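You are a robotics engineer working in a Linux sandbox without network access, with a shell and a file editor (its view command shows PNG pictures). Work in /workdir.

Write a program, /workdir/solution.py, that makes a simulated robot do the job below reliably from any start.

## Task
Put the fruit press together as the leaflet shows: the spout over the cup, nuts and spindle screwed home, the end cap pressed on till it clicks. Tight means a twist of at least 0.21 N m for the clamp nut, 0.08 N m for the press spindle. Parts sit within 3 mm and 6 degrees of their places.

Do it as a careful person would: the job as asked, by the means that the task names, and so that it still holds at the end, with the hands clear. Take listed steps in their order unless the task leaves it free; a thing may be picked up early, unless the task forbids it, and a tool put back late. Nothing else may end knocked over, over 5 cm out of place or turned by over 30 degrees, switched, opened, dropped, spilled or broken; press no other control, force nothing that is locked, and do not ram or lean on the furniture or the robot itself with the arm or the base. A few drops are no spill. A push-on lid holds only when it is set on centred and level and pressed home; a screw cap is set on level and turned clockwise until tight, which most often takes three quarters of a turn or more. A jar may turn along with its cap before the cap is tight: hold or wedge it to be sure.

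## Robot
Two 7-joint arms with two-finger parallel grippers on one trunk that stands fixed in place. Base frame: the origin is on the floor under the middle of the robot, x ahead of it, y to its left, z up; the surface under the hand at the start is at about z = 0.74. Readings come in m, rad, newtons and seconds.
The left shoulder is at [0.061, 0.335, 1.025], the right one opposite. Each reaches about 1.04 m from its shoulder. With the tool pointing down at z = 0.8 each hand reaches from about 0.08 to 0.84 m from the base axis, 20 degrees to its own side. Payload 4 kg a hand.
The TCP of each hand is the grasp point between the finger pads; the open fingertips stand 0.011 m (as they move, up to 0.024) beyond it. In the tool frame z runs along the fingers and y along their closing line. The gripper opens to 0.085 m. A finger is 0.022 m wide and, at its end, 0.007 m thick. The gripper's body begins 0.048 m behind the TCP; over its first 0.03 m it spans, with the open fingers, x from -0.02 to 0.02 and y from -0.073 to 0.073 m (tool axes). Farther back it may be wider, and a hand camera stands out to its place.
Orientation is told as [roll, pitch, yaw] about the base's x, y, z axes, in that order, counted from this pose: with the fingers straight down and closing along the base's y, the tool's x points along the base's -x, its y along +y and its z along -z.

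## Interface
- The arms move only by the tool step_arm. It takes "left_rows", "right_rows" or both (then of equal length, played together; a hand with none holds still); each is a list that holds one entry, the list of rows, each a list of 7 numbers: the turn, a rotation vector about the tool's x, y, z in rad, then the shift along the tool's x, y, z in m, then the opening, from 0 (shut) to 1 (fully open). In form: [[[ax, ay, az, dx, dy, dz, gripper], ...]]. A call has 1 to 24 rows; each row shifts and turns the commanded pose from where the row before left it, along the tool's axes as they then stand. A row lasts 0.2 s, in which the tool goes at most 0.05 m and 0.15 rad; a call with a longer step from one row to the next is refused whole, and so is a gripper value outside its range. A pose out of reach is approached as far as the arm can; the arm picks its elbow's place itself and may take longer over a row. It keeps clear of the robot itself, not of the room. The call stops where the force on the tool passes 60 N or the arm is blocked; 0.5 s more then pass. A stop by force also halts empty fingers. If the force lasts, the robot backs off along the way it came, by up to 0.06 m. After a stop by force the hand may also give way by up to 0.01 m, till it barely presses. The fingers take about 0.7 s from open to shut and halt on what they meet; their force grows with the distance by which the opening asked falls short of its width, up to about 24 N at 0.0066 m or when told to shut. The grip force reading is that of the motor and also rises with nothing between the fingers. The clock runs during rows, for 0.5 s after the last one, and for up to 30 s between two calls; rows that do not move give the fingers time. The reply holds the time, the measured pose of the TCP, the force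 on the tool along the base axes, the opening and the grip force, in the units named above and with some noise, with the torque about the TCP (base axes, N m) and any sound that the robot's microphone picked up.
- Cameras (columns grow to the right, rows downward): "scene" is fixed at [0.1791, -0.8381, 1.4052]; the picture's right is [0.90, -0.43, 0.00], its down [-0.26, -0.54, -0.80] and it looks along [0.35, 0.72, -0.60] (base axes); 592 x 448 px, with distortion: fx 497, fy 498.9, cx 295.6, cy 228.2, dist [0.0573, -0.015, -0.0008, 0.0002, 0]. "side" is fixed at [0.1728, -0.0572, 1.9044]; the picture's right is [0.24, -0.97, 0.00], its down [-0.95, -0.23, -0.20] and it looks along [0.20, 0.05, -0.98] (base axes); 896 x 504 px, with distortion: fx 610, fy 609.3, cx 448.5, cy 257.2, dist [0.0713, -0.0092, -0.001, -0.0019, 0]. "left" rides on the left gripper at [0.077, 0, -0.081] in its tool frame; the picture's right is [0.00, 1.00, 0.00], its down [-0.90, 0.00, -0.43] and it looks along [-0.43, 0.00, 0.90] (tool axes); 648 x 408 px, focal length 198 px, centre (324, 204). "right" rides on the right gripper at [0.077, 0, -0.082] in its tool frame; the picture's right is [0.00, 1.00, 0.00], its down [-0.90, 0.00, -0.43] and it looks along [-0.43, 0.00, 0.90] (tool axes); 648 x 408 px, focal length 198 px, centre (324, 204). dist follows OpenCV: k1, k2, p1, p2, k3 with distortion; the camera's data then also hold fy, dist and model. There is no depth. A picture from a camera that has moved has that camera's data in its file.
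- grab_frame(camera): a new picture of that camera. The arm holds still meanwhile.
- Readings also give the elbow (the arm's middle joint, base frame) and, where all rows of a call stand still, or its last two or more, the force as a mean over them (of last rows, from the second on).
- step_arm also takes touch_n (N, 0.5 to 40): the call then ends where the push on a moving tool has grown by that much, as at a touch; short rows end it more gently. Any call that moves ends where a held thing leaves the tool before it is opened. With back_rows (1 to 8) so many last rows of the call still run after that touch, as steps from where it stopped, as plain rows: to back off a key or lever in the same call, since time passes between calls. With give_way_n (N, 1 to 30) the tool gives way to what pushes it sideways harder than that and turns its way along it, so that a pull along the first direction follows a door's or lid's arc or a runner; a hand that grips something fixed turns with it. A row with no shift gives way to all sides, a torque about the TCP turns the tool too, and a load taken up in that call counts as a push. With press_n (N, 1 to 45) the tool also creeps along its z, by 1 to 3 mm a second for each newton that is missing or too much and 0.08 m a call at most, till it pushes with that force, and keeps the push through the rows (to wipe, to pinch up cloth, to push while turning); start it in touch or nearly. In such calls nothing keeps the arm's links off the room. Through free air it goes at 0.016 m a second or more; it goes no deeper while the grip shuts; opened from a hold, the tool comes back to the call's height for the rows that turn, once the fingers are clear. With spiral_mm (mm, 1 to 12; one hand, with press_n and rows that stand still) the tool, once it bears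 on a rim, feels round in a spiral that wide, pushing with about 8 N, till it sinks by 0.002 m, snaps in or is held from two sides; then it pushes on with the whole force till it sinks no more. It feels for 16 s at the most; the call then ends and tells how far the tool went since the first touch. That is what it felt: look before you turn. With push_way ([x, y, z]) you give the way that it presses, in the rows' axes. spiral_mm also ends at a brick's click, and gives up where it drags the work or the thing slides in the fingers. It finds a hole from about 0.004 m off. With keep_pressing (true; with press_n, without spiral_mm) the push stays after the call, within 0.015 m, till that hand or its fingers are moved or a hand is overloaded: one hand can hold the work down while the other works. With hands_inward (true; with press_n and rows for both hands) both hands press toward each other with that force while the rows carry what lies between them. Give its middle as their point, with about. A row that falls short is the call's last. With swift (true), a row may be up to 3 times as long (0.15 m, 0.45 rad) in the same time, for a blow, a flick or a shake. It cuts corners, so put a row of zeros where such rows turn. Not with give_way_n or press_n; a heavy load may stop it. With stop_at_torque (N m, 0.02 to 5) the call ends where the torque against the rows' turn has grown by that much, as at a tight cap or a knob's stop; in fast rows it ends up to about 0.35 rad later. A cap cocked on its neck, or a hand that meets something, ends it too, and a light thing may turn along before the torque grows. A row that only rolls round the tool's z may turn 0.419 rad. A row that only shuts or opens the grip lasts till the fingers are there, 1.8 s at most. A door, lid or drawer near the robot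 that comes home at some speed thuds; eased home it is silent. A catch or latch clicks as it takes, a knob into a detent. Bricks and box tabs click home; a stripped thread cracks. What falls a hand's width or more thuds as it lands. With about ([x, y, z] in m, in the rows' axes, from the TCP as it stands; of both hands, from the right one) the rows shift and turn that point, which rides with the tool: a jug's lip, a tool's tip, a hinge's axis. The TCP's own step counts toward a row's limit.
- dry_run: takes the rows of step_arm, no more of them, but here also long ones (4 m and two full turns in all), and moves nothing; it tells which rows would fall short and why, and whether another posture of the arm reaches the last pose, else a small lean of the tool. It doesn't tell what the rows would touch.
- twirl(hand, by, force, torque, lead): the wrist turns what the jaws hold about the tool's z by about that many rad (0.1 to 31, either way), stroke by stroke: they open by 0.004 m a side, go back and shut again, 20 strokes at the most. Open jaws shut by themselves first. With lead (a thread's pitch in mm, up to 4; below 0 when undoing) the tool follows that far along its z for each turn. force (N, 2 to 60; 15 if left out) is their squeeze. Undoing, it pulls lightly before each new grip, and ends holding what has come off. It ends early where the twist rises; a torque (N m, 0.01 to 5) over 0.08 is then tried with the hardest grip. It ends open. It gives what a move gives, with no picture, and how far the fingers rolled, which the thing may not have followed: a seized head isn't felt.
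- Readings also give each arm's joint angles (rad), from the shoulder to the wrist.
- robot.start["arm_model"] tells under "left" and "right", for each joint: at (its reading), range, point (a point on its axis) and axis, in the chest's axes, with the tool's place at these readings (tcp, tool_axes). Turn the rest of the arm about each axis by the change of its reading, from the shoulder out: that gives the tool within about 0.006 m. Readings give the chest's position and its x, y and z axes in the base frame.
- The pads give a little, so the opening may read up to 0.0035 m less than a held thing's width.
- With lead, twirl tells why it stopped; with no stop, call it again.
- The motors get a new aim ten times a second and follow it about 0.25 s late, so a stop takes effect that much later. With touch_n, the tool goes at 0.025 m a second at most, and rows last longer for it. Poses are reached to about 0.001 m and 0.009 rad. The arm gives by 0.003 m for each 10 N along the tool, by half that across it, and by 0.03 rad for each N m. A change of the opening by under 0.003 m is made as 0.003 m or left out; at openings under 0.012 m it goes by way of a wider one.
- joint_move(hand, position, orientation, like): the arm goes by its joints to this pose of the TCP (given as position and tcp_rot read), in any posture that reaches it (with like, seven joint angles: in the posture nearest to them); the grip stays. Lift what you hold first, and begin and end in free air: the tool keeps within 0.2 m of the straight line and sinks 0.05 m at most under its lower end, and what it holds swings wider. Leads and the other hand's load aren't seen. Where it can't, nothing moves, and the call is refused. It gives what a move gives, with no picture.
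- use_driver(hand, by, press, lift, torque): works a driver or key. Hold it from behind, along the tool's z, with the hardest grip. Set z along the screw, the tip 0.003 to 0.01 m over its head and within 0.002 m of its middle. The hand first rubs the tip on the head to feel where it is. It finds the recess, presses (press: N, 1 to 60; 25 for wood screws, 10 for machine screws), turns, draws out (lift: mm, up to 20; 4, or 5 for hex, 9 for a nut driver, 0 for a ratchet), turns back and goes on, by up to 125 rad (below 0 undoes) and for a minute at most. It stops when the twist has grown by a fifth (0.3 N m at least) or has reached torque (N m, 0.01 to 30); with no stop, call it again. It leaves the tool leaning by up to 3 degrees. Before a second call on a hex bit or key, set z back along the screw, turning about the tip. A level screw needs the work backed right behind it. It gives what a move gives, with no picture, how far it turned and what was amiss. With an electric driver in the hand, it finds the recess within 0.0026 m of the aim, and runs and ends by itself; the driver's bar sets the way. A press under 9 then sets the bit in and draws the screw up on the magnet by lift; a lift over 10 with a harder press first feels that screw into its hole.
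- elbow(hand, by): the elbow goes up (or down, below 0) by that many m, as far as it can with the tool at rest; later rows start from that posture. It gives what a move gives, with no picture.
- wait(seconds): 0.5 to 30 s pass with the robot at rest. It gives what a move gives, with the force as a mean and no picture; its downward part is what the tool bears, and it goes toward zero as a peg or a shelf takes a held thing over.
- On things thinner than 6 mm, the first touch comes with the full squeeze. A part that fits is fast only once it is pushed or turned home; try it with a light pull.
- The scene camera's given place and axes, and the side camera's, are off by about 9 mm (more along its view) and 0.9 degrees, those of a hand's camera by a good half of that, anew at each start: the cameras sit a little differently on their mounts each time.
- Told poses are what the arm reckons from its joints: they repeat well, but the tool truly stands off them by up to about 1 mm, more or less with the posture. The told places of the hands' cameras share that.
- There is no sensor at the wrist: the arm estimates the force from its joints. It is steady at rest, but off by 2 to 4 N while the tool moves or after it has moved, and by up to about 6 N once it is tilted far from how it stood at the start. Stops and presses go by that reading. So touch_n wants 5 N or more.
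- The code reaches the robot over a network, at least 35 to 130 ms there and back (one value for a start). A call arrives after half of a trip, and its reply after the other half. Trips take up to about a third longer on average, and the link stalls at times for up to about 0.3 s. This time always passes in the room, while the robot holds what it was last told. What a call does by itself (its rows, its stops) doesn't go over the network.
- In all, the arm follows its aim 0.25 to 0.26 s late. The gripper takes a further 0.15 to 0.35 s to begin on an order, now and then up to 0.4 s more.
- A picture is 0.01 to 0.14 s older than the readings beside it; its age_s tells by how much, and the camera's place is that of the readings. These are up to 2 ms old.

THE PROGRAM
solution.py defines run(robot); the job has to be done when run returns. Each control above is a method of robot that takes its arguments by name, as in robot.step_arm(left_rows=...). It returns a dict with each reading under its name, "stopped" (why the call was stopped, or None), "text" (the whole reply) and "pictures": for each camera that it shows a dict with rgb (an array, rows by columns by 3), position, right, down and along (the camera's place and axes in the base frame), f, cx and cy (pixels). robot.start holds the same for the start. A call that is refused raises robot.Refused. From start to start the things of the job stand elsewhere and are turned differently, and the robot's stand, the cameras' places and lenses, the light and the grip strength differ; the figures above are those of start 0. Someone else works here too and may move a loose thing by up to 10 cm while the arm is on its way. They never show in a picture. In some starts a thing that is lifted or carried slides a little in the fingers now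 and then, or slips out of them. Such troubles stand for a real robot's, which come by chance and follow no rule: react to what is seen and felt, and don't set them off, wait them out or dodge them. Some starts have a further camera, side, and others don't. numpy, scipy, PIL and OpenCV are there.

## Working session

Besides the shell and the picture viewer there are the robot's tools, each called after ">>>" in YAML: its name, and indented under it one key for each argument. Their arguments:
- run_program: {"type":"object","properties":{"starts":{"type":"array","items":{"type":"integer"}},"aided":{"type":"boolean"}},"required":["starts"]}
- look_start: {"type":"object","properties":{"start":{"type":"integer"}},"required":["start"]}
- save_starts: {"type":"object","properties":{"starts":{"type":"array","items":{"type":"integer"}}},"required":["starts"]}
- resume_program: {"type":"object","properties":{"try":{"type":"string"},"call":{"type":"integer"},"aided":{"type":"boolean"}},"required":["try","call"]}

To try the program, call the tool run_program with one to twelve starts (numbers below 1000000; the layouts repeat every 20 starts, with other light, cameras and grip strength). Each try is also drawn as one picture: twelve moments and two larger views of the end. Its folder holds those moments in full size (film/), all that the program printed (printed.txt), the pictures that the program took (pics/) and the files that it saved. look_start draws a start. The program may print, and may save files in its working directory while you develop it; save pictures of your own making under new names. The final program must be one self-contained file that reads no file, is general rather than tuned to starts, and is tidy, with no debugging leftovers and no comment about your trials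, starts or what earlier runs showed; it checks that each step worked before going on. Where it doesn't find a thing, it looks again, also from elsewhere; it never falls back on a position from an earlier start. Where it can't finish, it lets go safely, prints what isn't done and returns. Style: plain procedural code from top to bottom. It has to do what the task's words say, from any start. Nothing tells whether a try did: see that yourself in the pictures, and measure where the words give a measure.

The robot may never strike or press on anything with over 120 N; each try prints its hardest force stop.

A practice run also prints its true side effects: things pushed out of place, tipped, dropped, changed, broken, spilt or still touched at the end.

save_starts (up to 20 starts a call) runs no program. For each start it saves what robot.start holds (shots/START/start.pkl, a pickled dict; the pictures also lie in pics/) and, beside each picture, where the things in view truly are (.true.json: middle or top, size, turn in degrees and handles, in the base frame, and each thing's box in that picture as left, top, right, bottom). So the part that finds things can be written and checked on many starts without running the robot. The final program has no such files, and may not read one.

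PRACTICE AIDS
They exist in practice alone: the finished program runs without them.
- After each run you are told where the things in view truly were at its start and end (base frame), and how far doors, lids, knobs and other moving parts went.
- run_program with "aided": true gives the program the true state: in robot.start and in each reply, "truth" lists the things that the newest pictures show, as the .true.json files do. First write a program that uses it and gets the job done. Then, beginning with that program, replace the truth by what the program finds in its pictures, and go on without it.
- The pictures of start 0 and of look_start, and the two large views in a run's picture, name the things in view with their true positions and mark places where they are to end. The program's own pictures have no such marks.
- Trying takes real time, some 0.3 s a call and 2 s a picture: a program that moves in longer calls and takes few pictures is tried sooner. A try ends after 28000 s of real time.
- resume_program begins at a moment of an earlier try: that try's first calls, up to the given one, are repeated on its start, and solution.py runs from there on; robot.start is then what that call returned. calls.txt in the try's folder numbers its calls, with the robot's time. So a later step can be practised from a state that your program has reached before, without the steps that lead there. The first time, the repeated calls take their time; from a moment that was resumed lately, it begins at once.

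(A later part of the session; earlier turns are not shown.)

View /workdir/v/a.png

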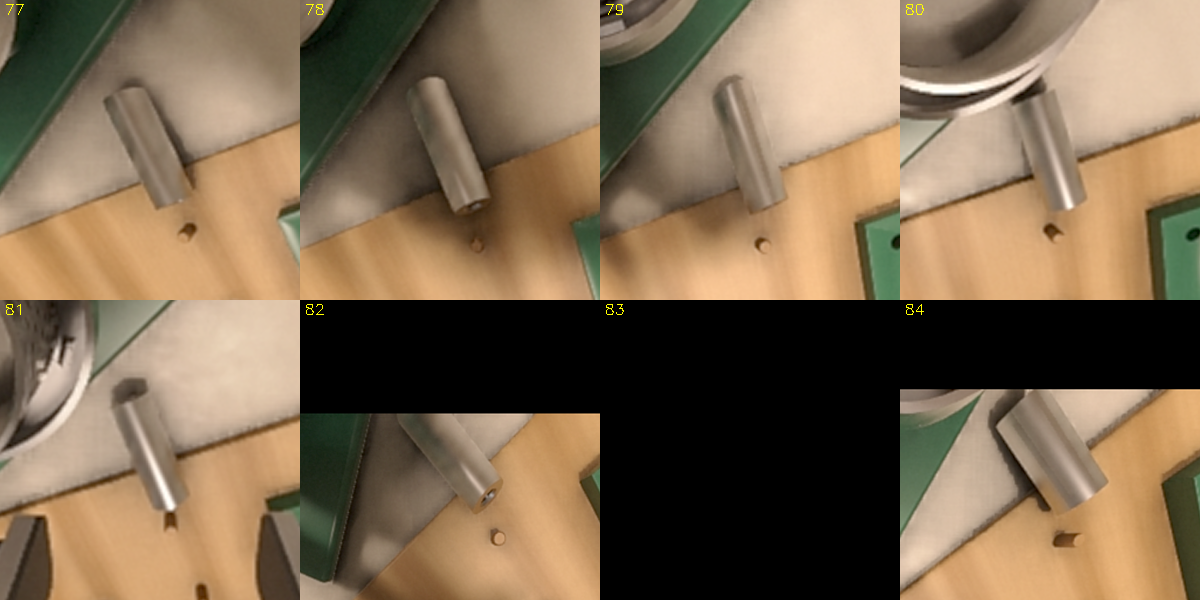

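```bash
cd /workdir && wc -l src/*.py && cat src/00_head.py src/50_search.py
```

```text
  119 src/00_head.py
   96 src/10_arm.py
  109 src/20_pictures.py
   80 src/30_calibrate.py
  236 src/40_shapes.py
  316 src/50_search.py
  335 src/60_plan.py
  250 src/70_look.py
  186 src/80_handle.py
  235 src/90_main.py
 1962 total
"""Put the fruit press together as the leaflet shows.

Both hand cameras are calibrated from a survey of the table. Every part is found by fitting a
small edge model to several pictures, is looked at again just before it is taken, is checked in
the hand, is set down by touch and is checked in its place before the next step begins.
Lengths are in metres, except in the part models, which are written in millimetres.
"""
import itertools

import cv2
import numpy as np
from scipy.optimize import least_squares
from scipy.spatial import cKDTree
from scipy.spatial.transform import Rotation

PI = np.pi
MM = 0.001
UP = np.array([0.0, 0.0, 1.0])
SIDE = {"left": 1, "right": -1}
TOOL_DOWN = np.diag([-1.0, 1.0, -1.0])
SHOULDER = {hand: np.array([0.06, side * 0.333, 1.025]) for hand, side in SIDE.items()}
UPPER_ARM, FOREARM, WRIST_TO_TCP = 0.421, 0.314, 0.309
LEAST_REACH, MOST_REACH = 0.26, 0.717  # from the shoulder to the wrist
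BOARD_THICKNESS, BOARD_SIDE = 0.010, 0.28
PLATE_THICKNESS, PLATE_MIDDLE, PLATE_SIDES = 0.015, np.array([0, -0.03]), np.array([0.21, 0.19])  # of the press base
YOKE_TOP = 0.171  # above the table, once the yoke is mounted
PAST_SPOUT = 0.117  # how far from the press's axis the cup can rise past the tray's spout
LEAFLET_HEIGHT = 0.31
SHELF_HEIGHT = 0.645  # from the table to the wall shelf, which begins over the middle of the leaflet
HEADROOM = 0.08  # to be kept between that shelf and the forearm's axis

# The hand camera as it is meant to sit on the tool; its true seat is found in calibrate().
CAMERA_PLACE = np.array([0.077, 0.0, -0.082])
CAMERA_AXES = np.array([[0, -0.90245, -0.4308], [1, 0, 0], [0, -0.4308, 0.90245]])

PLAN_SIZE, PLAN_FOCUS = 660, 260  # pixels of a picture redrawn as seen from straight above

TABLE_PATCH = np.array([(0.12, -0.72), (0.84, 0.76)])  # the part of the room that a survey covers
CELL, LAYER, LAYERS = 1.5 * MM, 2.5 * MM, 34  # the grid on which the table is searched


class Record:
    """A plain bundle of named values."""

    def __init__(self, **values):
        self.__dict__.update(values)


class Trouble(Exception):
    """A step did not work out; the caller may look again and retry."""


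S = Record()  # what the program knows of the robot and the table


# ---------------------------------------------------------------- geometry

def turn(vector):
    return cv2.Rodrigues(np.array(vector, float))[0]


def spin(angle):
    return turn([0, 0, angle])


def norm(v):
    return np.linalg.norm(v, axis=-1)


def unit(v):
    return v / (norm(v)[..., None] + 1e-12)


def wrap(angle, period=2 * PI):
    return (angle + period / 2) % period - period / 2


def heading(angle):
    angle = np.asarray(angle, float)
    return np.stack([np.cos(angle), np.sin(angle), 0 * angle], -1)


def lean_of(axis):
    """The level rotation vector that tips the vertical onto this axis."""
    hinge = np.array([-axis[1], axis[0], 0])
    if norm(hinge) < 1e-9:
        return np.array([0.0 if axis[2] > 0 else PI, 0.0, 0.0])
    return unit(hinge) * np.arctan2(norm(hinge), axis[2])


def yaw_of(axes):
    """The turn about the vertical that is left once the lean of the z axis is taken out."""
    level = turn(-lean_of(axes[:, 2])) @ axes
    return np.arctan2(level[1, 0], level[0, 0])


def pose(p, yaw, lean=(0, 0, 0)):
    """A tool pose. The yaw is not wrapped, so it also tells how far the wrist is wound."""
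    lean = np.array(lean, float)
    return Record(p=np.array(p, float), yaw=float(yaw), lean=lean, R=turn(lean) @ spin(yaw) @ TOOL_DOWN)


def pose_from(p, axes, near_yaw):
    upright = axes @ TOOL_DOWN
    return pose(p, near_yaw + wrap(yaw_of(upright) - near_yaw), lean_of(upright[:, 2]))


def shifted(at, by):
    return pose(at.p + by, at.yaw, at.lean)


def at_height(at, height):
    return pose([*at.p[:2], height], at.yaw, at.lean)


def between(a, b, share):
    return pose(a.p + share * (b.p - a.p), a.yaw + share * (b.yaw - a.yaw), a.lean + share * (b.lean - a.lean))




# ---------------------------------------------------------------- searching the table

def survey_stack(views, low, high):
    """For each height over this patch of table, the edges and the colours that the pictures agree on."""
    size = np.ceil((np.array(high) - low) / CELL).astype(int)
    edges, tones = ([np.zeros((*size, 3), np.float32) for _ in range(count)] for count in (LAYERS, LAYERS // 3))
    for view in views:
        plan = from_above(view)
        weight = plan.valid / (1 + np.sum(plan.slopes ** 2, 2)) ** 3 / (view.c[2] - S.table) ** 2
        weight = weight[..., None].astype(np.float32)
        fields = np.dstack([edge_field(plan.tone, plan.valid, 0.9) * weight, weight]), plan.tone * weight
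        for k in range(LAYERS):
            drop = view.c[2] - S.table - k * LAYER
            if drop < 0.05:
                break
            scale, corner = CELL / drop * PLAN_FOCUS, ((low - view.c[:2]) / drop - plan.slopes[0, 0]) * PLAN_FOCUS
            warp = np.array([[scale, 0, corner[1]], [0, scale, corner[0]]])
            for layers, field in zip((edges, tones), fields):
                if k < len(layers):
                    layers[k] += cv2.warpAffine(field, warp, size[::-1], flags=cv2.INTER_LINEAR | cv2.WARP_INVERSE_MAP)
    stack = Record(low=np.array(low), edges=[], odd=[], greyer=[], ground=tones[0] / (edges[0][..., 2:] + 1e-6))
    while edges:
        *sums, weight = cv2.split(edges.pop(0))
        stack.edges.append([total / (weight + 0.5) for total in sums])
        if tones:
            tone = tones.pop(0) / (weight[..., None] + 1e-6)
            ground = cv2.medianBlur((tone * 200).clip(0, 255).astype(np.uint8), 45) / np.float32(200)
            change = ground - tone
            stack.odd.append(np.minimum(1, 2 * norm(change) + 6 * abs(change[..., 0] - change[..., 2])))
            stack.greyer.append(np.clip(2 * change.mean(2) + 4 * (hues(ground)[1] - hues(tone)[1]), 0, 1))
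    return stack


def hues(tone):
    """The lightness, warmth and greenness of these colours."""
    red, green, blue = np.moveaxis(tone, -1, 0)
    light = (red + green + blue) / 3 + 1e-4
    return light, (red - blue) / light, (green - (red + blue) / 2) / light


def astray(kind):
    """Whether a thing of this kind has been dropped, moved or set down, so that it may lie anyhow."""
    return kind in S.lost


def tumbles(kind, count):
    """The axes of a thing in each way that it may rest after a fall, pointing in so many directions."""
    return [turn(np.radians(tilt) * heading(2 * PI * k / count))
            for tilt in TUMBLES.get(kind, ()) for k in range(count if tilt < 180 else 1)]


def rests(kind, lying):
    """The ways a thing can rest on the table or a board: on its side, or else upright or leaning on a board's edge."""
    shape, floors = SHAPES[kind], (0, BOARD_THICKNESS) + (PLATE_THICKNESS,) * astray(kind)
    if lying:
        ways = [(turn(PI / 2 * heading(a)), floor) for a in np.arange(40) * PI / 20 for floor in floors]
    elif kind == "board":
        ways = [(spin(yaw), 0) for yaw in np.arange(75) * PI / 150]
    elif kind == "base":
        ways = [(spin(yaw), 0) for yaw in np.arange(100) * PI / 50]
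    elif kind == "yoke":
        ways = [(spin(yaw), floor) for yaw in np.arange(72) * PI / 72 for floor in floors]
    else:
        tilts = np.arcsin((BOARD_THICKNESS / shape.radius / np.array([1.1, 1.8])).clip(0, 0.8))
        ways = [(axes, floor) for axes in [np.eye(3)] + tumbles(kind, 16) * astray(kind) for floor in floors]
        ways += [(turn(tilt * heading(a)), 0) for tilt in tilts for a in np.arange(8) * PI / 4
                 if shape.height < 2 * shape.radius + MM]
    return [part_at(kind, [0, 0, S.table + floor - (shape.skin @ axes[2]).min()], axes) for axes, floor in ways]


def edge_taps(way, stack):
    """Two sets of (image, offset, weight) that add up how well edges of either direction fit a thing resting so."""
    points, along = outline(way.shape, way.R[2])
    points, along = points @ way.R.T + way.p - UP * S.table, along @ way.R.T
    layers = np.round(points[:, 2] / LAYER).clip(0).astype(int)
    lengthwise = abs(unit(along[:, :2]) @ unit(way.R[:2, 0])) > 0.7
    for group in (lengthwise, ~lengthwise):
        keep = np.flatnonzero(group & (layers < LAYERS) & (norm(along[:, :2]) > 0.5))
        keep = keep[np.linspace(0, len(keep) - 1, min(len(keep), 24)).astype(int)]
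        yield [(image, points[n], -weight / (len(keep) + 3))
               for n in keep for image, weight in zip(stack.edges[layers[n]], doubled(unit(along[n, 1::-1])))]


def blot_taps(way, stack):
    """The same for a thing on its side, whose glints drown its edges: it stands out from the ground beside it."""
    images = stack.greyer if way.kind == "spindle" else stack.odd
    image = images[min(int((way.p[2] - S.table) / LAYER), len(images) - 1)]
    axis, across = way.R[:, 2], np.cross(UP, way.R[:, 2])
    heights = np.linspace(0.05, 0.95, 10) * way.shape.height
    radii = [norm(way.shape.skin[abs(way.shape.skin[:, 2] - h) < 2 * MM, :2]).max() for h in heights]
    for side in (1, -1):
        taps = [(image, h * axis + side * offset * across, weight / 10) for h, r in zip(heights, radii)
                for offset, weight in ((0.6 * r, 1), (r + 5 * MM, -0.6))]
        yield taps + [(image, axis * (way.shape.height / 2 + side * (way.shape.height / 2 + 6 * MM)), -0.15)]


def guesses(kind, stack, lying, allowed, count):
    """The allowed places that look most like this thing."""
    ways, margin = rests(kind, lying), int((SHAPES[kind].radius + SHAPES[kind].height) / CELL) + 10
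    rows, columns = stack.odd[0].shape
    best, which = np.zeros((rows, columns), np.float32), np.zeros((rows, columns), int)
    for n, way in enumerate(ways):
        score, centre = 1, middle_of(way) * [1, 1, 0]
        for taps in (blot_taps if lying else edge_taps)(way, stack):
            total = np.zeros((rows + 2 * margin, columns + 2 * margin), np.float32)
            for image, offset, weight in taps:
                i, j = margin - np.round((offset - centre)[:2] / CELL).astype(int)
                patch = total[i:i + rows, j:j + columns]
                cv2.scaleAdd(image, float(weight), patch, patch)
            score = score * total[margin:-margin, margin:-margin].clip(0)
        which[score > best] = n
        best = np.maximum(best, score)
    peaks = np.argwhere((best == cv2.dilate(best, np.ones((9, 9)))) & (best > 0) & allowed)
    found = []
    for i, j in peaks[np.argsort(-best[tuple(peaks.T)])[:count]]:
        way = ways[which[i, j]]
        place = np.append(stack.low + CELL * np.array([i, j]) - middle_of(way)[:2], 0)
        found.append(part_at(kind, way.p + place, way.R))
        found[-1].score = np.sqrt(best[i, j])
    return found


def right_colour(part, views, slack=0):
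    """Whether the part's upper side has the lightness, warmth and greenness of its kind."""
    skin = skin_of(part)
    skin = skin[np.linspace(0, len(skin) - 1, 300).astype(int)]
    inward = skin + 1.5 * MM * unit(middle_of(part) - skin) * [1, 1, 0]
    tones = [np.zeros((0, 3))]
    for view in views:
        sight = unit(view.c - skin) * 2 * MM
        behind = buried(part.shape, (skin[:, None] + sight[:, None] * np.arange(1, 20)[:, None] - part.p) @ part.R / MM)
        tones.append(sample(tone_of(view), project(view, inward)[None])[0][in_sight(view, skin) & ~behind.any(1)])
    colour = hues(np.median(np.vstack(tones + [np.ones((1, 3))]), 0))
    return all(abs(2 * value - low - high) < (high - low) * (1 + slack)
               for value, (low, high) in zip(colour, LOOKS[part.kind][1:]))


def nearest_views(views, point, count=7):
    return sorted((v for v in views if shown(v, point)), key=lambda v: norm((v.c - point) * [1, 1, 0.7]))[:count]


def floor_under(points):
    """The height of the table, a board or the press's plate under each point."""
    height = np.full(points.shape[:-1], S.table)
    for board in S.boards:
        height[abs((points - board.p) @ board.R[:, :2]).max(-1) < BOARD_SIDE / 2] = S.table + BOARD_THICKNESS
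    if S.base:
        on_plate = np.all(abs((points - S.base.p) @ S.base.R[:, :2] - PLATE_MIDDLE) < PLATE_SIDES / 2, -1)
        height[on_plate] = S.table + PLATE_THICKNESS
    return height


def turned_to(part, axes):
    """The part with these axes, its middle where it was."""
    return part_at(part.kind, middle_of(part) - axes[:, 2] * part.shape.height / 2, axes)


def grounded(part):
    """The part moved up or down till it just touches the table, a board or the plate."""
    skin = skin_of(part)
    return part_at(part.kind, part.p + UP * (floor_under(skin) - skin[:, 2]).max(), part.R)


def laid_flat(part, tilts=None):
    """The part at the nearest tilt at which it can rest, on the surface under it if that is close; and if it is."""
    tilt = min(tilts or np.radians([0, *TUMBLES.get(part.kind, ())]), key=lambda tilt: abs(tilt - tilt_of(part)))
    flat = turned_to(part, turn(tilt * unit(lean_of(part.R[:, 2]))) @ spin(yaw_of(part.R)))
    floor = S.table if part.kind in ("board", "base") else floor_under(middle_of(part)[None])[0]
    gap = skin_of(flat)[:, 2].min() - floor - MM * (part.kind == "spindle" and tilt == 0)
    if abs(gap) < 0.007:
        flat.p[2] -= gap
    return flat, abs(gap) < 0.007


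def checked(part):
    """The part with its score cut for each millimetre, from the second on, that it reaches into what it rests on."""
    if part.kind not in ("board", "base"):
        skin = skin_of(part)
        for depth in np.array([1.5, 2.5, 3.5]) * MM:
            floor = floor_under(skin[:, None] + depth * heading(np.arange(4) * PI / 2)).min(1)
            if np.any(floor > skin[:, 2] + depth):
                part.score *= 0.93
    return part


def refit(part, views):
    """Fit a loose part; it is taken to rest flat unless the pictures clearly say otherwise."""
    turns = part.kind in KEYED or np.sin(tilt_of(part)) > 0.6
    loose = fit(part, views, [1, 1, 0.3, *[0.2 if on_side(part) else 1] * 2, turns])
    flat, resting = laid_flat(loose)
    flat = fit(flat, views, [1, 1, 0 if resting else 0.3, 0, 0, turns])
    return flat if checked(flat).score > 0.9 * checked(loose).score else loose


def leanings(part):
    """The ways in which a thing that reaches over a board's edge may lean on it."""
    skin = skin_of(part)
    over = floor_under(skin) > S.table
    if part.kind in ("board", "base") or not 0 < over.mean() < 0.8:
        return []
    hinge = unit(np.cross(UP, skin[~over].mean(0) - skin[over].mean(0)))
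    tilts = np.arcsin((BOARD_THICKNESS / part.shape.radius / np.array([1.1, 1.4, 2])).clip(0, 0.8))
    return [grounded(turned_to(part, turn(tilt * hinge) @ spin(yaw_of(part.R)))) for tilt in tilts]


def settle(guess, views):
    """Fit a part from a rough guess, which doesn't tell which way a spout points or which end is which."""
    if guess.kind == "tray":
        tray = fit(guess, views, [1, 1, 0.3, 1, 1, 0])
        turns = [part_at("tray", tray.p, tray.R @ spin(yaw)) for yaw in np.arange(30) * PI / 15]
        guess = max((fit(way, views[:4], [0, 0, 0, 0, 0, 0.3], edges_of=spout_in) for way in turns), key=score_of)
    part = refit(guess, views)
    ways = [end_for_end(guess)] if on_side(guess) else leanings(part)
    if 0.3 < tilt_of(part) < 1 and part.kind not in KEYED:
        ways.append(grounded(turned_to(part, np.eye(3))))
    if astray(part.kind) and part.kind in TUMBLES and skin_of(part)[:, 2].min() < S.table + 0.03:
        tried = [fit(grounded(turned_to(part, axes)), views[:4], [1, 1, 0.1, 0, 0, 1])
                 for axes in [np.eye(3)] + tumbles(part.kind, 10)]
        ways += sorted(tried, key=score_of)[-4:]
    return max([part] + [refit(way, views) for way in ways], key=score_of)


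def end_for_end(part):
    return part_at(part.kind, 2 * middle_of(part) - part.p, part.R * [1, -1, -1])


def spout_in(view, tray):
    points, along = edges_in(view, tray)
    keep = (points - tray.p) @ tray.R[:, 1] < -0.057
    return points[keep], along[keep]


def score_of(part):
    return part.score


def footprint(part):
    return cv2.convexHull(skin_of(part)[:, :2].astype(np.float32))[:, 0]


def paint(mask, low, polygon, value):
    cv2.fillConvexPoly(mask, np.round((polygon - low) / CELL)[:, ::-1].astype(np.int32), value)


def find(kind, count, views, stack, others, slack=0):
    """Up to so many things of this kind in the stack's patch of table, apart from the others.

    slack is the share by which the limits on score and colour are loosened."""
    allowed, found = np.zeros(stack.odd[0].shape, np.uint8), []
    paint(allowed, stack.low, S.table_top, 1)
    paint(allowed, stack.low, S.behind_leaflet, 0)
    for lying in (False, True)[:1 + (kind in TUMBLES)]:
        for other in others + found + S.fixtures[:lying or kind != "spindle"]:
            paint(allowed, stack.low, footprint(other), 0)
        candidates = []
        for guess in guesses(kind, stack, lying, allowed > 0, count + (16 if lying else 4)):
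            near = nearest_views(views, middle_of(guess))
            part = settle(guess, near)
            if right_colour(part, near, slack):
                candidates.append(part)
        for part in sorted(candidates, key=score_of, reverse=True):
            apart = all(norm(middle_of(part) - middle_of(other)) > max(1.4 * part.shape.radius, 0.6 * part.shape.height)
                        for other in found)
            if apart and len(found) < count and part.score > LOOKS[kind][0] * (0.7 if lying else 1) * (1 - slack):
                found.append(part)
        if len(found) == count:
            break
    return found


def map_table(stack):
    """Outline the table top: a white rectangle, square to the robot, that runs on to the far side of the patch."""
    white = hues(stack.ground)[0] > 0.88
    front = np.argmax(white.mean(1) > 0.55)
    on_top = white[front:].mean(0) > 0.3
    first, last = np.argmax(on_top), len(on_top) - np.argmax(on_top[::-1])
    S.table_top = np.array([(front, first), (front, last), (len(white), last), (len(white), first)]) * CELL + stack.low


def map_leaflet(cloud):
    """The leaflet is the large sloping plane among the points that the pictures agree on."""
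    cloud = cloud[(cloud[:, 2] > S.table + 0.03) & (cloud[:, 2] < S.table + 0.32)]
    trios = cloud[np.random.default_rng(0).integers(len(cloud), size=(600, 3))]
    normals = unit(np.cross(trios[:, 1] - trios[:, 0], trios[:, 2] - trios[:, 0]))
    near = abs(np.sum((cloud[:, None] - trios[:, 0]) * normals, 2)) < 4 * MM
    sheet = cloud[near[:, (near.sum(0) * (abs(normals[:, 2]) < 0.85) * (norm(normals) > 0.5)).argmax()]]
    centre = sheet.mean(0)
    normal = np.linalg.svd(sheet - centre, full_matrices=False)[2][2]
    across = unit(np.cross(UP, normal))
    slope = np.cross(normal, across)
    left, right = np.percentile((sheet - centre) @ across, [0.5, 99.5]) + [-0.017, 0.017]
    foot = (S.table - centre[2]) / slope[2]
    top = max(((sheet - centre) @ slope).max() + 0.03, foot + LEAFLET_HEIGHT)
    u, v = np.meshgrid(np.linspace(left, right, 45), np.linspace(foot, top, 32))
    S.leaflet = (centre + u[..., None] * across + v[..., None] * slope).reshape(-1, 3)
    S.behind_leaflet = np.array([centre + u * across + v * slope for u, v in (
        (left, foot), (right, foot), (right, top + 0.3), (left, top + 0.3))])[:, :2]


def find_fixtures(views):
    """The stand and the pegs. Where the stand shows tells which board has them and how it is turned."""
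    def stand_score(fixtures):
        return fit(fixtures[0], nearest_views(views, middle_of(fixtures[0])), [0.1, 0.1, 0, 0, 0, 0]).score

    return max(([part_at(kind, board.p + board.R @ spin(yaw) @ place * MM, np.eye(3)) for kind, place in FIXTURES]
                for board in S.boards for yaw in np.arange(4) * PI / 2), key=stand_score, default=[])


def find_all(views, stack, wanted, known):
    found = []
    for kind in LOOKS:
        if kind in wanted:
            found += find(kind, wanted.count(kind), views, stack, known + found)
    return found
```

```bash
cd /workdir && cat src/40_shapes.py src/70_look.py
```

```text
# ---------------------------------------------------------------- what the parts look like

def turned(*corners, at=(0, 0, 0)):
    """A round body from the (radius, height) corners of its section, listed anticlockwise."""
    section = np.array(corners, float)
    solid = np.zeros((int(section[:, 1].max() * 4) + 6, int(section[:, 0].max() * 4) + 6), np.uint8)
    cv2.fillPoly(solid, [(section * 4 + [0, 1]).astype(np.int32)], 1)
    return Record(section=section, solid=cv2.erode(solid, np.ones((5, 5))) > 0, at=np.array(at, float))


def block(low, high):
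    return Record(section=None, low=np.array(low, float), high=np.array(high, float), at=np.zeros(3))


def buried(shape, points):
    """Which of these points, in millimetres in the part's frame, lie well inside it."""
    found = np.zeros(points.shape[:-1], bool)
    for body in shape.bodies:
        p = points - body.at
        if body.section is None:
            found |= np.all((p > body.low + 0.5) & (p < body.high - 0.5), -1)
        else:
            rows, columns = body.solid.shape
            found |= body.solid[(p[..., 2] * 4 + 1).clip(0, rows - 1).astype(int),
                                (np.hypot(p[..., 0], p[..., 1]) * 4).clip(0, columns - 1).astype(int)]
    return found


def ring_points(body, radius, height, count):
    """Points round a circle on this body, and the way the circle runs at each."""
    angle = np.arange(count) * 2 * PI / count
    return heading(angle) * radius + UP * height + body.at, heading(angle + PI / 2)


def shape_of(*bodies):
    """Collect the sharp edges of these bodies, their rounded flanks and a cloud of points on their skin."""
    edges, flanks, skin = [], [np.zeros((0, 7))], []
    for body in bodies:
        if body.section is None:
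            (x0, y0, z0), (x1, y1, z1) = body.low + body.at, body.high + body.at
            for z in (z0, z1):
                rim = np.array([(x0, y0, z), (x1, y0, z), (x1, y1, z), (x0, y1, z), (x0, y0, z)])
                edges.append(path_points(rim, 6))
            skin.append(np.stack(np.meshgrid(np.linspace(x0, x1, int(x1 - x0) // 4 + 2),
                                             np.linspace(y0, y1, int(y1 - y0) // 4 + 2), [z0, z1]), -1).reshape(-1, 3))
            continue
        for a, b in zip(body.section, np.roll(body.section, -1, 0)):
            if a[0] > 0 and (len(body.section) > 2 or a[0] < b[0]):
                edges.append(ring_points(body, *a, 6 * int(np.clip(a[0] / 3 + 0.5, 1, 10))))
            spots = np.vstack([a, path_points([a, b], 3)[0]])
            skin += [ring_points(body, r, h, int(r * 1.6) + 1)[0] for r, h in spots]
            if b[1] - a[1] > 3 and a[0] > 0:
                flanks.append([(*body.at, r, h, *unit(b - a)) for r, h in spots[1:]])
    shape = Record(bodies=bodies, points=np.vstack([e[0] for e in edges]), along=np.vstack([e[1] for e in edges]),
                   flanks=np.vstack(flanks), skin=np.vstack(skin) * MM)
    shape.radius, shape.height = norm(shape.skin[:, :2]).max(), shape.skin[:, 2].max()
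    shape.topples_at = np.arctan2(norm(shape.skin[shape.skin[:, 2] < MM, :2]).max(), shape.skin[:, 2].mean())
    return shape


def outline(shape, eye):
    """The edge points that an eye sees, and the way the edge runs at each; all in the part's frame."""
    eye = eye / MM
    centre, (radius, height, outward, upward) = shape.flanks[:, :3], shape.flanks[:, 3:].T
    to_eye = eye - centre
    cosine = (radius + outward / upward * (to_eye[:, 2] - height)) / (norm(to_eye[:, :2]) + 1e-6)
    points, along = [shape.points], [shape.along]
    for side in (1, -1):
        way = heading(np.arctan2(to_eye[:, 1], to_eye[:, 0]) + side * np.arccos(cosine.clip(-1, 1)))
        points.append((centre + way * radius[:, None] + UP * height[:, None])[abs(cosine) < 1])
        along.append((way * outward[:, None] + UP * upward[:, None])[abs(cosine) < 1])
    points, along = np.vstack(points), np.vstack(along)
    sight = unit(eye - points)
    steps = np.cumsum(np.linspace(0.8, 2.4, 20 + int(shape.radius / MM + shape.height / MM / 2)))
    seen = ~buried(shape, points[:, None] + steps[:, None] * sight[:, None]).any(1)
    seen &= norm(np.cross(sight, along)) > 0.25
    return points[seen] * MM, along[seen]


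def post(x):
    return turned((0, 15), (14.8, 15), (11.2, 95), (4, 95), (4, 194), (3, 195), (0, 195), at=(x, 0, 0))


def hole(radius, height, x=0):
    return turned((radius, height), (radius + 0.01, height), at=(x, 0, 0))


def tube(radius, height):
    return turned((6, 0), (radius, 0), (radius, height), (6, height), (4.4, height - 1.6), (4.4, 1.6))


SHAPES = {
    "board": shape_of(block((-139.4, -139.4, 0), (139.4, 139.4, 10))),
    "base": shape_of(block((-104.6, -124.6, 0), (104.6, 64.6, 13)), post(82), post(-82),
                     turned((0, 15), (40, 15), (40, 53), (37.5, 55), (0, 55)),
                     turned((23.5, 15), (28, 15), (25.7, 18), at=(0, -93, 0))),
    "cup": shape_of(turned((0, 0), (22, 0), (26, 36), (23.4, 36), (19.5, 4), (0, 4))),
    "tray": shape_of(turned((41, 0), (46, 0), (46, 8), (56, 8), (56, 28), (53, 28), (53, 12), (0, 12), (0, 7), (41, 7)),
                     block((-11, -84, 8.5), (11, -54, 20.5))),
    "basket": shape_of(turned((39.25, 0), (42, 0), (42, 55), (39.25, 55))),
    "strainer": shape_of(turned((0, 0), (38, 0), (38, 4.3), (7, 4.3), (7, 18), (4.75, 20), (0, 20))),
    "plunger": shape_of(turned((0, 0), (37.5, 0), (37.5, 8), (13, 8), (13, 68.5), (11, 70), (0, 70))),
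    "sleeve": shape_of(tube(11, 60)),
    "yoke": shape_of(block((-98, -17, 0), (98, 17, 15.3)), hole(4.3, 16, -82), hole(7.3, 16), hole(4.3, 16, 82)),
    "washer": shape_of(tube(12, 8)),
    "nut": shape_of(turned((3.9, 0), (9, 0), (9, 6), (15.5, 6), (15.5, 18.6), (3.9, 19))),
    "spindle": shape_of(turned((0, 0), (4.5, 0), (4.5, 12), (6, 12), (6, 35), (14, 35), (14, 51), (5.7, 51),
                               (5.7, 63), (3, 63), (3, 73), (0, 73))),
    "wheel": shape_of(turned((0, 0), (27.7, 0), (27.7, 11.7), (0, 11.7)), hole(6, 12)),
    "cap": shape_of(turned((0, 0), (9, 0), (9, 13.4), (5, 18), (0, 18))),
    "stand": shape_of(turned((7.25, 0), (18, 0), (18, 36), (7.25, 36))),
    "peg": shape_of(turned((0, 0), (3.5, 0), (3.5, 12), (0, 12))),
}

KEYED = ("board", "base", "yoke", "tray")  # all other things are round, so their turn doesn't matter
# The tilts, in degrees, at which a round thing may come to rest after a fall.
TUMBLES = {"cup": (84, 180), "basket": (90,), "plunger": (112,), "sleeve": (90,), "washer": (90,),
           "nut": (43, 90, 180), "spindle": (75, 90), "cap": (90,)}

FIXTURES = [("stand", (39, -25, 10)), ("peg", (39, 45, 10)), ("peg", (39, 105, 10))]  # on the board for the small parts

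# In the order of search: the least score, and the ranges of lightness, warmth and greenness.
LOOKS = {
    "board": (0.25, (0.6, 1.0), (0.15, 0.5), (-0.05, 0.1)),
    "base": (0.35, (0.3, 0.8), (-0.5, 0.1), (0.1, 0.5)),
    "yoke": (0.45, (0.3, 0.8), (-0.5, 0.1), (0.1, 0.5)),
    "wheel": (0.40, (0.3, 0.8), (0.4, 2.0), (-0.8, -0.15)),
    "plunger": (0.38, (0.8, 1.3), (-0.12, 0.18), (-0.06, 0.06)),
    "strainer": (0.34, (0.6, 1.1), (-0.15, 0.12), (-0.07, 0.05)),
    "basket": (0.35, (0.35, 1.0), (-0.15, 0.55), (-0.08, 0.1)),
    "tray": (0.22, (0.45, 1.1), (-0.15, 0.2), (-0.07, 0.07)),
    "cup": (0.38, (0.55, 1.0), (-0.02, 0.32), (-0.05, 0.1)),
    "washer": (0.25, (0.3, 1.1), (0.24, 1.5), (0.04, 0.4)),
    "nut": (0.26, (0.0, 0.63), (-0.15, 0.45), (-0.08, 0.1)),
    "cap": (0.33, (0.0, 0.58), (-0.15, 1.0), (-0.08, 0.22)),
    "sleeve": (0.34, (0.45, 1.1), (-0.15, 0.55), (-0.06, 0.1)),
    "spindle": (0.20, (0.45, 1.1), (-0.15, 0.33), (-0.06, 0.08)),
}


# ---------------------------------------------------------------- fitting a part to pictures

def part_at(kind, p, axes):
    return Record(kind=kind, shape=SHAPES[kind], p=np.array(p, float), R=np.array(axes), score=0.0)


def middle_of(part):
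    return part.p + part.R[:, 2] * part.shape.height / 2


def skin_of(part):
    return part.p + part.shape.skin @ part.R.T


def tilt_of(part):
    return np.arccos(np.clip(part.R[2, 2], -1, 1))


def on_side(part):
    return abs(tilt_of(part) - PI / 2) < 0.5


def carried(frame, part):
    """Where a part is in the room, given its place in the frame of a tool or of another part."""
    return part_at(part.kind, frame.p + frame.R @ part.p, frame.R @ part.R)


def relative(frame, part):
    return part_at(part.kind, (part.p - frame.p) @ frame.R, frame.R.T @ part.R)


def hides(part, eye, points):
    """Which of these points the part hides from the eye."""
    points, eye = (points - part.p) @ part.R, (eye - part.p) @ part.R
    sight, shape = unit(eye - points), part.shape
    box = np.array([[-shape.radius, -shape.radius, 0], [shape.radius, shape.radius, shape.height]])
    ends = (box[:, None] - points) / np.where(abs(sight) < 1e-6, 1e-6, sight)
    first, last = ends.min(0).max(1).clip(MM), ends.max(0).min(1)
    found = last > first
    steps = np.linspace(first[found], last[found], 12 + int(shape.height / MM / 1.5), axis=1)
    found[found] = buried(shape, (points[found, None] + steps[..., None] * sight[found, None]) / MM).any(1)
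    return found


def in_sight(view, points, blockers=()):
    """Which of these points show in the picture, with nothing known in front of them."""
    seen = shown(view, points)
    for other in (*view.blockers, *blockers):
        seen[seen] = ~hides(other, view.c, points[seen])
    return seen


def edges_in(view, part, blockers=()):
    """The part's edge points that show in this picture, and the way the edge runs at each."""
    points, along = outline(part.shape, (view.c - part.p) @ part.R)
    points, along = part.p + points @ part.R.T, along @ part.R.T
    seen = in_sight(view, points, blockers)
    return points[seen], along[seen]


def fit(part, views, free, reach=3 * MM, edges_of=edges_in):
    """Move a copy of the part till its edges lie on those in the pictures, and score the match from 0 to 1.

    free gives the freedom of shift along and turn about each axis: 0 holds it, 1 leaves it loose."""
    part, notches = part_at(part.kind, part.p, part.R), np.linspace(-3, 3, 31)
    loose = np.array(free) * np.repeat([0.01, 0.3], 3)
    for blur in (reach, reach / 3):
        middle, rates, offsets, strengths = middle_of(part), [], [], []
        for view in views:
            points, along = edges_of(view, part)
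            if len(points) > 5:
                at, across = picture_normals(view, points, along)
                rate = np.sum((project(view, points[:, None] + 0.0001 * np.eye(3)) - at[:, None])
                              * across[:, None], 2) / 0.0001
                offset = np.maximum(blur * norm(rate), 0.9)[:, None] * notches
                found = sample(view.edges, at[:, None] + offset[..., None] * across[:, None])
                rates.append(np.hstack([rate, np.cross(points - middle, rate)]) * loose)
                offsets.append(offset)
                strengths.append(np.sum(found * doubled(across)[:, None], 2))
        if not rates:
            return part
        rates, offsets, strengths = np.vstack(rates), np.vstack(offsets), np.vstack(strengths)
        pull, step = strengths.clip(0) ** 2, np.zeros(6)
        for share in np.linspace(1, 0.3, 10):
            width = np.maximum(share * offsets[:, -1:] / 3, 0.7)
            weights = pull * np.exp(-0.5 * ((offsets - (rates @ step)[:, None]) / width) ** 2)
            aim = np.sum(weights * offsets, 1) / (weights.sum(1) + 1e-9)
            trust = weights.max(1)[:, None]
            step = np.linalg.solve(rates.T @ (trust * rates) + 3 * np.eye(6), (trust * rates).T @ aim)
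        moved = turn(step[3:] * loose[3:])
        part.p, part.R = middle + step[:3] * loose[:3] + moved @ (part.p - middle), moved @ part.R
    nearby = np.exp(-0.5 * ((offsets - (rates @ step)[:, None]) / 0.5) ** 2) + 1e-9
    part.score = np.sum(np.sum(nearby * strengths, 1) / nearby.sum(1)) / (len(rates) + 10)
    return part


# ---------------------------------------------------------------- looking

SURVEY = [(0.39, 0.50, 0.98, 0.6, 0), (0.40, 0.30, 0.98, 0.3, 0), (0.40, 0.10, 0.98, 0, 0), (0.44, 0.08, 1.04, 0, -0.5),
          (0.56, 0.06, 1.04, 0, 0), (0.60, 0.26, 1.04, 0.2, 0), (0.60, 0.48, 1.04, 0.4, 0), (0.56, 0.36, 1.04, PI, 0),
          (0.48, 0.16, 1.04, PI, 0), (0.46, 0.08, 1.04, PI, -0.5), (0.44, 0.12, 1.04, PI / 2, -0.3)]
TWO_SIDES = [(-0.01, 0.05), (-0.01, -0.05)]
ALL_SIDES = [(-0.01, 0.07), (-0.1, 0), (-0.01, -0.07), (0.03, 0)]
AROUND = [(-0.02, 0.1), (-0.09, 0.04), (-0.09, -0.04), (-0.02, -0.1), (0.05, 0)]


def home_of(hand):
    return pose([0.36, SIDE[hand] * 0.62, 1.08], SIDE[hand] * PI / 2)


def unfold(hand):
    """From high over the table, go home and give the arm a plain posture there."""
    home = home_of(hand)
    try:
        command("joint_move", hand=hand, position=home.p.tolist(), orientation=[0, 0, home.yaw],
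                like=[-0.76, 0.26, 0, 1.45, 0, 1.43, 2.33])
        S.aim[hand] = measured(hand)
    except Trouble:
        pass
    go(hand, home)


def park(hand):
    """Take the hand up and out to its own side."""
    home = home_of(hand)
    if norm(S.aim[hand].p - home.p) < 0.01:
        return
    if S.base:
        travel(hand, home)
    else:
        go(hand, at_height(S.aim[hand], max(home.p[2], S.aim[hand].p[2])))
    unfold(hand)


def use(hand):
    """Make this the working hand, with the other one out of its way."""
    S.hand = "left" if hand == "right" else "right"
    park(S.hand)
    S.hand = hand
    S.jaw[hand] = max(S.jaw[hand], 0.05)


def look(hand):
    view = snap(hand)
    view.blockers = [carried(view, S.held)] if S.held else []
    return view


def look_round(hand, point, offsets, height, yaw=None):
    """Pictures of this point from places round it, given in the tool's x and y.

    If no yaw is given, a new one is chosen at which the hand gets nearest to these places."""
    points, rounds = obstacles(), []
    for yaw in [yaw] if yaw is not None else S.aim[hand].yaw + 0.7 + np.arange(6) * PI / 3:
        middle = pose(point + UP * height, yaw)
        wanted = [unwound(hand, shifted(middle, middle.R @ [x, y, 0])) for x, y in offsets]
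        places = [viewpoint(hand, at, points) for at in wanted]
        cost = sum(norm(at.p - place.p) + 0.004 * wrist_angles(hand, place)[1] ** 2
                   for at, place in zip(wanted, places))
        rounds.append((cost, places))
    views = []
    for place in min(rounds, key=lambda option: option[0])[1]:
        travel(hand, place)
        views.append(look(hand))
    return views


def survey(hand):
    """Pictures of this hand's half of the table, from other places each time."""
    use(hand)
    S.jaw[hand], side, views = 0.085, SIDE[hand], []
    park(hand)
    aside = 0.02 * (heading(2.4 * S.surveys[hand]) - heading(0))
    S.surveys[hand] += 1
    for x, y, z, yaw, lean in SURVEY:
        at = pose(aside + [x, 0.06 + side * y, z], side * yaw, [0, lean, 0])
        travel(hand, viewpoint(hand, at, obstacles())) if S.base else go(hand, at)
        views.append(look(hand))
    park(hand)
    return views


def study_table():
    """Survey the table with both hands, calibrate their cameras, and find the boards, the leaflet and the parts."""
    seen_by = {hand: survey(hand) for hand in SIDE}
    pairs = {hand: matches(seen_by[hand]) for hand in SIDE}
    for hand in SIDE:
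        calibrate(hand, seen_by[hand], pairs[hand])
    views = seen_by["left"] + seen_by["right"]
    stack = survey_stack(views, *TABLE_PATCH)
    map_table(stack)
    map_leaflet(np.vstack([triangulate(*pair) for pair in pairs["left"] + pairs["right"]]))
    S.boards = find("board", 2, views, stack, [])
    bases = find("base", 1, views, stack, [])
    if not bases:
        raise Trouble("the press base is not to be seen")
    S.base, S.fixtures = bases[0], find_fixtures(views)
    S.loose = find_all(views, stack, [step.kind for step in STEPS], [S.base])
    return True


def look_wide(hand, place):
    """Pictures of the patch of table round this place, from new sides each time, and their stack."""
    use(hand)
    place = np.array([*place[:2], S.table])
    views = look_round(hand, place, AROUND, 0.17)
    return views, survey_stack(views, place[:2] - 0.18, place[:2] + 0.18)


def is_mounted(kind):
    return any(part.kind == kind for part in S.mounted)


def lying_on_yoke(kind, views):
    """The best guesses for a small part that lies on top of the yoke."""
    if not is_mounted("yoke") or kind not in ("washer", "nut", "cap"):
        return []
    places = [np.array([x * MM, y * MM, YOKE_TOP]) for x in range(-96, 97, 8) for y in (-8, 0, 8)]
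    ways = [carried(S.base, part_at(kind, place, np.eye(3))) for place in places
            if all(norm(place - part.p) > 0.018 for part in S.mounted if part.kind != "yoke")]
    return sorted((fit(way, views, [0.5, 0.5, 0, 0, 0, 0]) for way in ways), key=score_of)[-3:]


def search_near(kind, place, seats):
    """Look for a thing round the place where it was last: on the table, in one of these seats, or on the press."""
    views, stack = look_wide(nearer_hand(place), place)
    on_yoke = lying_on_yoke(kind, views)
    for view in views:
        view.blockers = press_parts(S.base)
    on_press = [fit(way, views, [0.3, 0.3, 1, 0.3, 0.3, 0]) for way in [goal.part for goal in seats] + on_yoke]
    found = [part for part in on_press if part.score > LOOKS[kind][0] and right_colour(part, views)]
    found += find(kind, 1, views, stack, S.loose + [S.base])
    return sorted(found, key=score_of)[-1:] or find(kind, 1, views, stack, S.loose + press_parts(S.base)[1:])


def search_press(hand):
    """Find the press again, with all that is mounted on it, round the place where it was."""
    views, stack = look_wide(hand, S.base.p)
    found = [fit(guess, views, [1, 1, 0, 0, 0, 1], edges_of=press_edges)
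             for guess in guesses("base", stack, False, True, 5)]
    if not found or max(map(score_of, found)) < 0.3:
        raise Trouble("the press is not to be seen")
    S.base, S.base_moved = max(found, key=score_of), False


def loose_parts(kind):
    return [part for part in S.loose if part.kind == kind]


def search(kind, seats):
    """Look for a part that is not where it was: near there, then over the whole table."""
    if astray(kind):
        S.loose += search_near(kind, middle_of(S.lost[kind]), seats)
    if loose_parts(kind):
        return
    views = survey("left") + survey("right")
    stack = survey_stack(views, *TABLE_PATCH)
    S.loose = find_all(views, stack, [step.kind for step in steps_left()], [S.base])
    # If it is still missing, the next close look is at the press, or by turns at the thing that is most like it.
    S.lost[kind] = part_at(kind, S.base.p + 0.05 * heading(2.4 * S.surveys["left"]), np.eye(3))
    if not loose_parts(kind) and S.surveys["left"] % 2:
        S.lost[kind] = (find(kind, 1, views, stack, S.loose + [S.base], slack=0.3) or [S.lost[kind]])[0]


def lose(part, why):
    """Forget where a loose part is, so that the next try begins with a search."""
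    S.loose.remove(part)
    S.lost[part.kind] = part
    raise Trouble(why)


def in_view(part, views):
    """Whether the newest picture that should show the part still has it where it is thought to be."""
    view = next((view for view in views[::-1] if len(edges_in(view, part)[0]) > 15), views[-1])
    return fit(part, [view], [0.1, 0.1, 0, 0, 0, 0], 1.5 * MM).score > 0.5 * LOOKS[part.kind][0]


def track(part, views, fitting=refit):
    """Bring a loose part's place up to date from new pictures."""
    by_press = norm((part.p - S.base.p)[:2]) < 0.16
    for view in views:
        view.blockers = press_parts(S.base) if by_press else []
    found = fitting(part, views)
    if not in_view(found, views):
        lose(part, f"the {part.kind} is not where it was")
    part.p, part.R = found.p, found.R


def press_edges(view, base):
    """The edges of the base and the yoke, as far as the parts on the press leave them in sight."""
    parts = press_parts(base)
    edges = [edges_in(view, part, [other for other in parts if other is not part])
             for part in parts if part.kind in ("base", "yoke")]
    return [np.vstack(half) for half in zip(*edges)]


def track_press(views):
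    """Make sure that the press is where it was. Pictures from an upright hand also bring its place up to date."""
    base = fit(S.base, views, [1, 1, 0, 0, 0, 0.2 * (len(views) > 1)], edges_of=press_edges)
    if base.score > 0.2:
        S.base = base if views[0].R[2, 2] < -0.87 else S.base
    elif sum(len(press_edges(view, S.base)[0]) for view in views) > 90:
        S.base_moved = True
        raise Trouble("the press is not where it was")


def check_mounted(part, views):
    """Make sure that a mounted part which stands free is still there, if these pictures show its place well."""
    place = carried(S.base, part)
    others = [S.base] + [carried(S.base, other) for other in S.mounted if other is not part]
    views = [Record(**{**vars(view), "blockers": view.blockers + others}) for view in views]
    if sum(len(edges_in(view, place)[0]) for view in views) < 30:
        return
    if fit(place, views, [0.1, 0.1, 0, 0, 0, 0], 1.5 * MM).score < 0.25 or not right_colour(place, views, slack=0.4):
        S.mounted.remove(part)
        S.lost[part.kind] = place
        raise Trouble(f"the {part.kind} is no longer in its place")


def has_slid(view, before):
    """Whether the held part shows higher or lower in this picture than in the one before."""
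    mask = np.zeros_like(view.clear)
    cv2.fillConvexPoly(mask, cv2.convexHull(project(view, skin_of(S.held)).round().astype(np.int32)), 1)
    mask = (mask & view.clear) > 0
    shifts = np.arange(-10, 26)
    agreement = [np.sum(np.roll(view.edges, shift, 0)[mask] * before.edges[mask]) for shift in shifts]
    return abs(shifts[np.argmax(agreement)]) > 1 or max(agreement) < 0.12 * np.sum(before.edges[mask] ** 2)


def track_held(hand):
    """Look how the held part sits in the fingers, where it may have slid or tipped. Returns the picture."""
    view = snap(hand)
    local = Record(**vars(view))
    local.p, local.R = np.zeros(3), np.eye(3)
    seat_camera(local, S.seat[hand])
    held, down, turns = S.held, -view.R[2], 0.1 * (S.held.kind in KEYED)
    if not S.hold_view:
        S.held, S.hold_view = fit(held, [local], [0.3, 0.1, 0, 0, 0, turns]), local
    elif has_slid(local, S.hold_view):
        free = [0.02 + abs(down[0]), 0.02, 1, 0.1, 0.5, turns]
        ways = [part_at(held.kind, held.p + down * drop, held.R) for drop in np.arange(0, 0.013, 0.004)]
        S.held, S.hold_view = max((fit(way, [local], free) for way in ways), key=score_of), local
    view.blockers = [carried(view, S.held)]
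    return view
```

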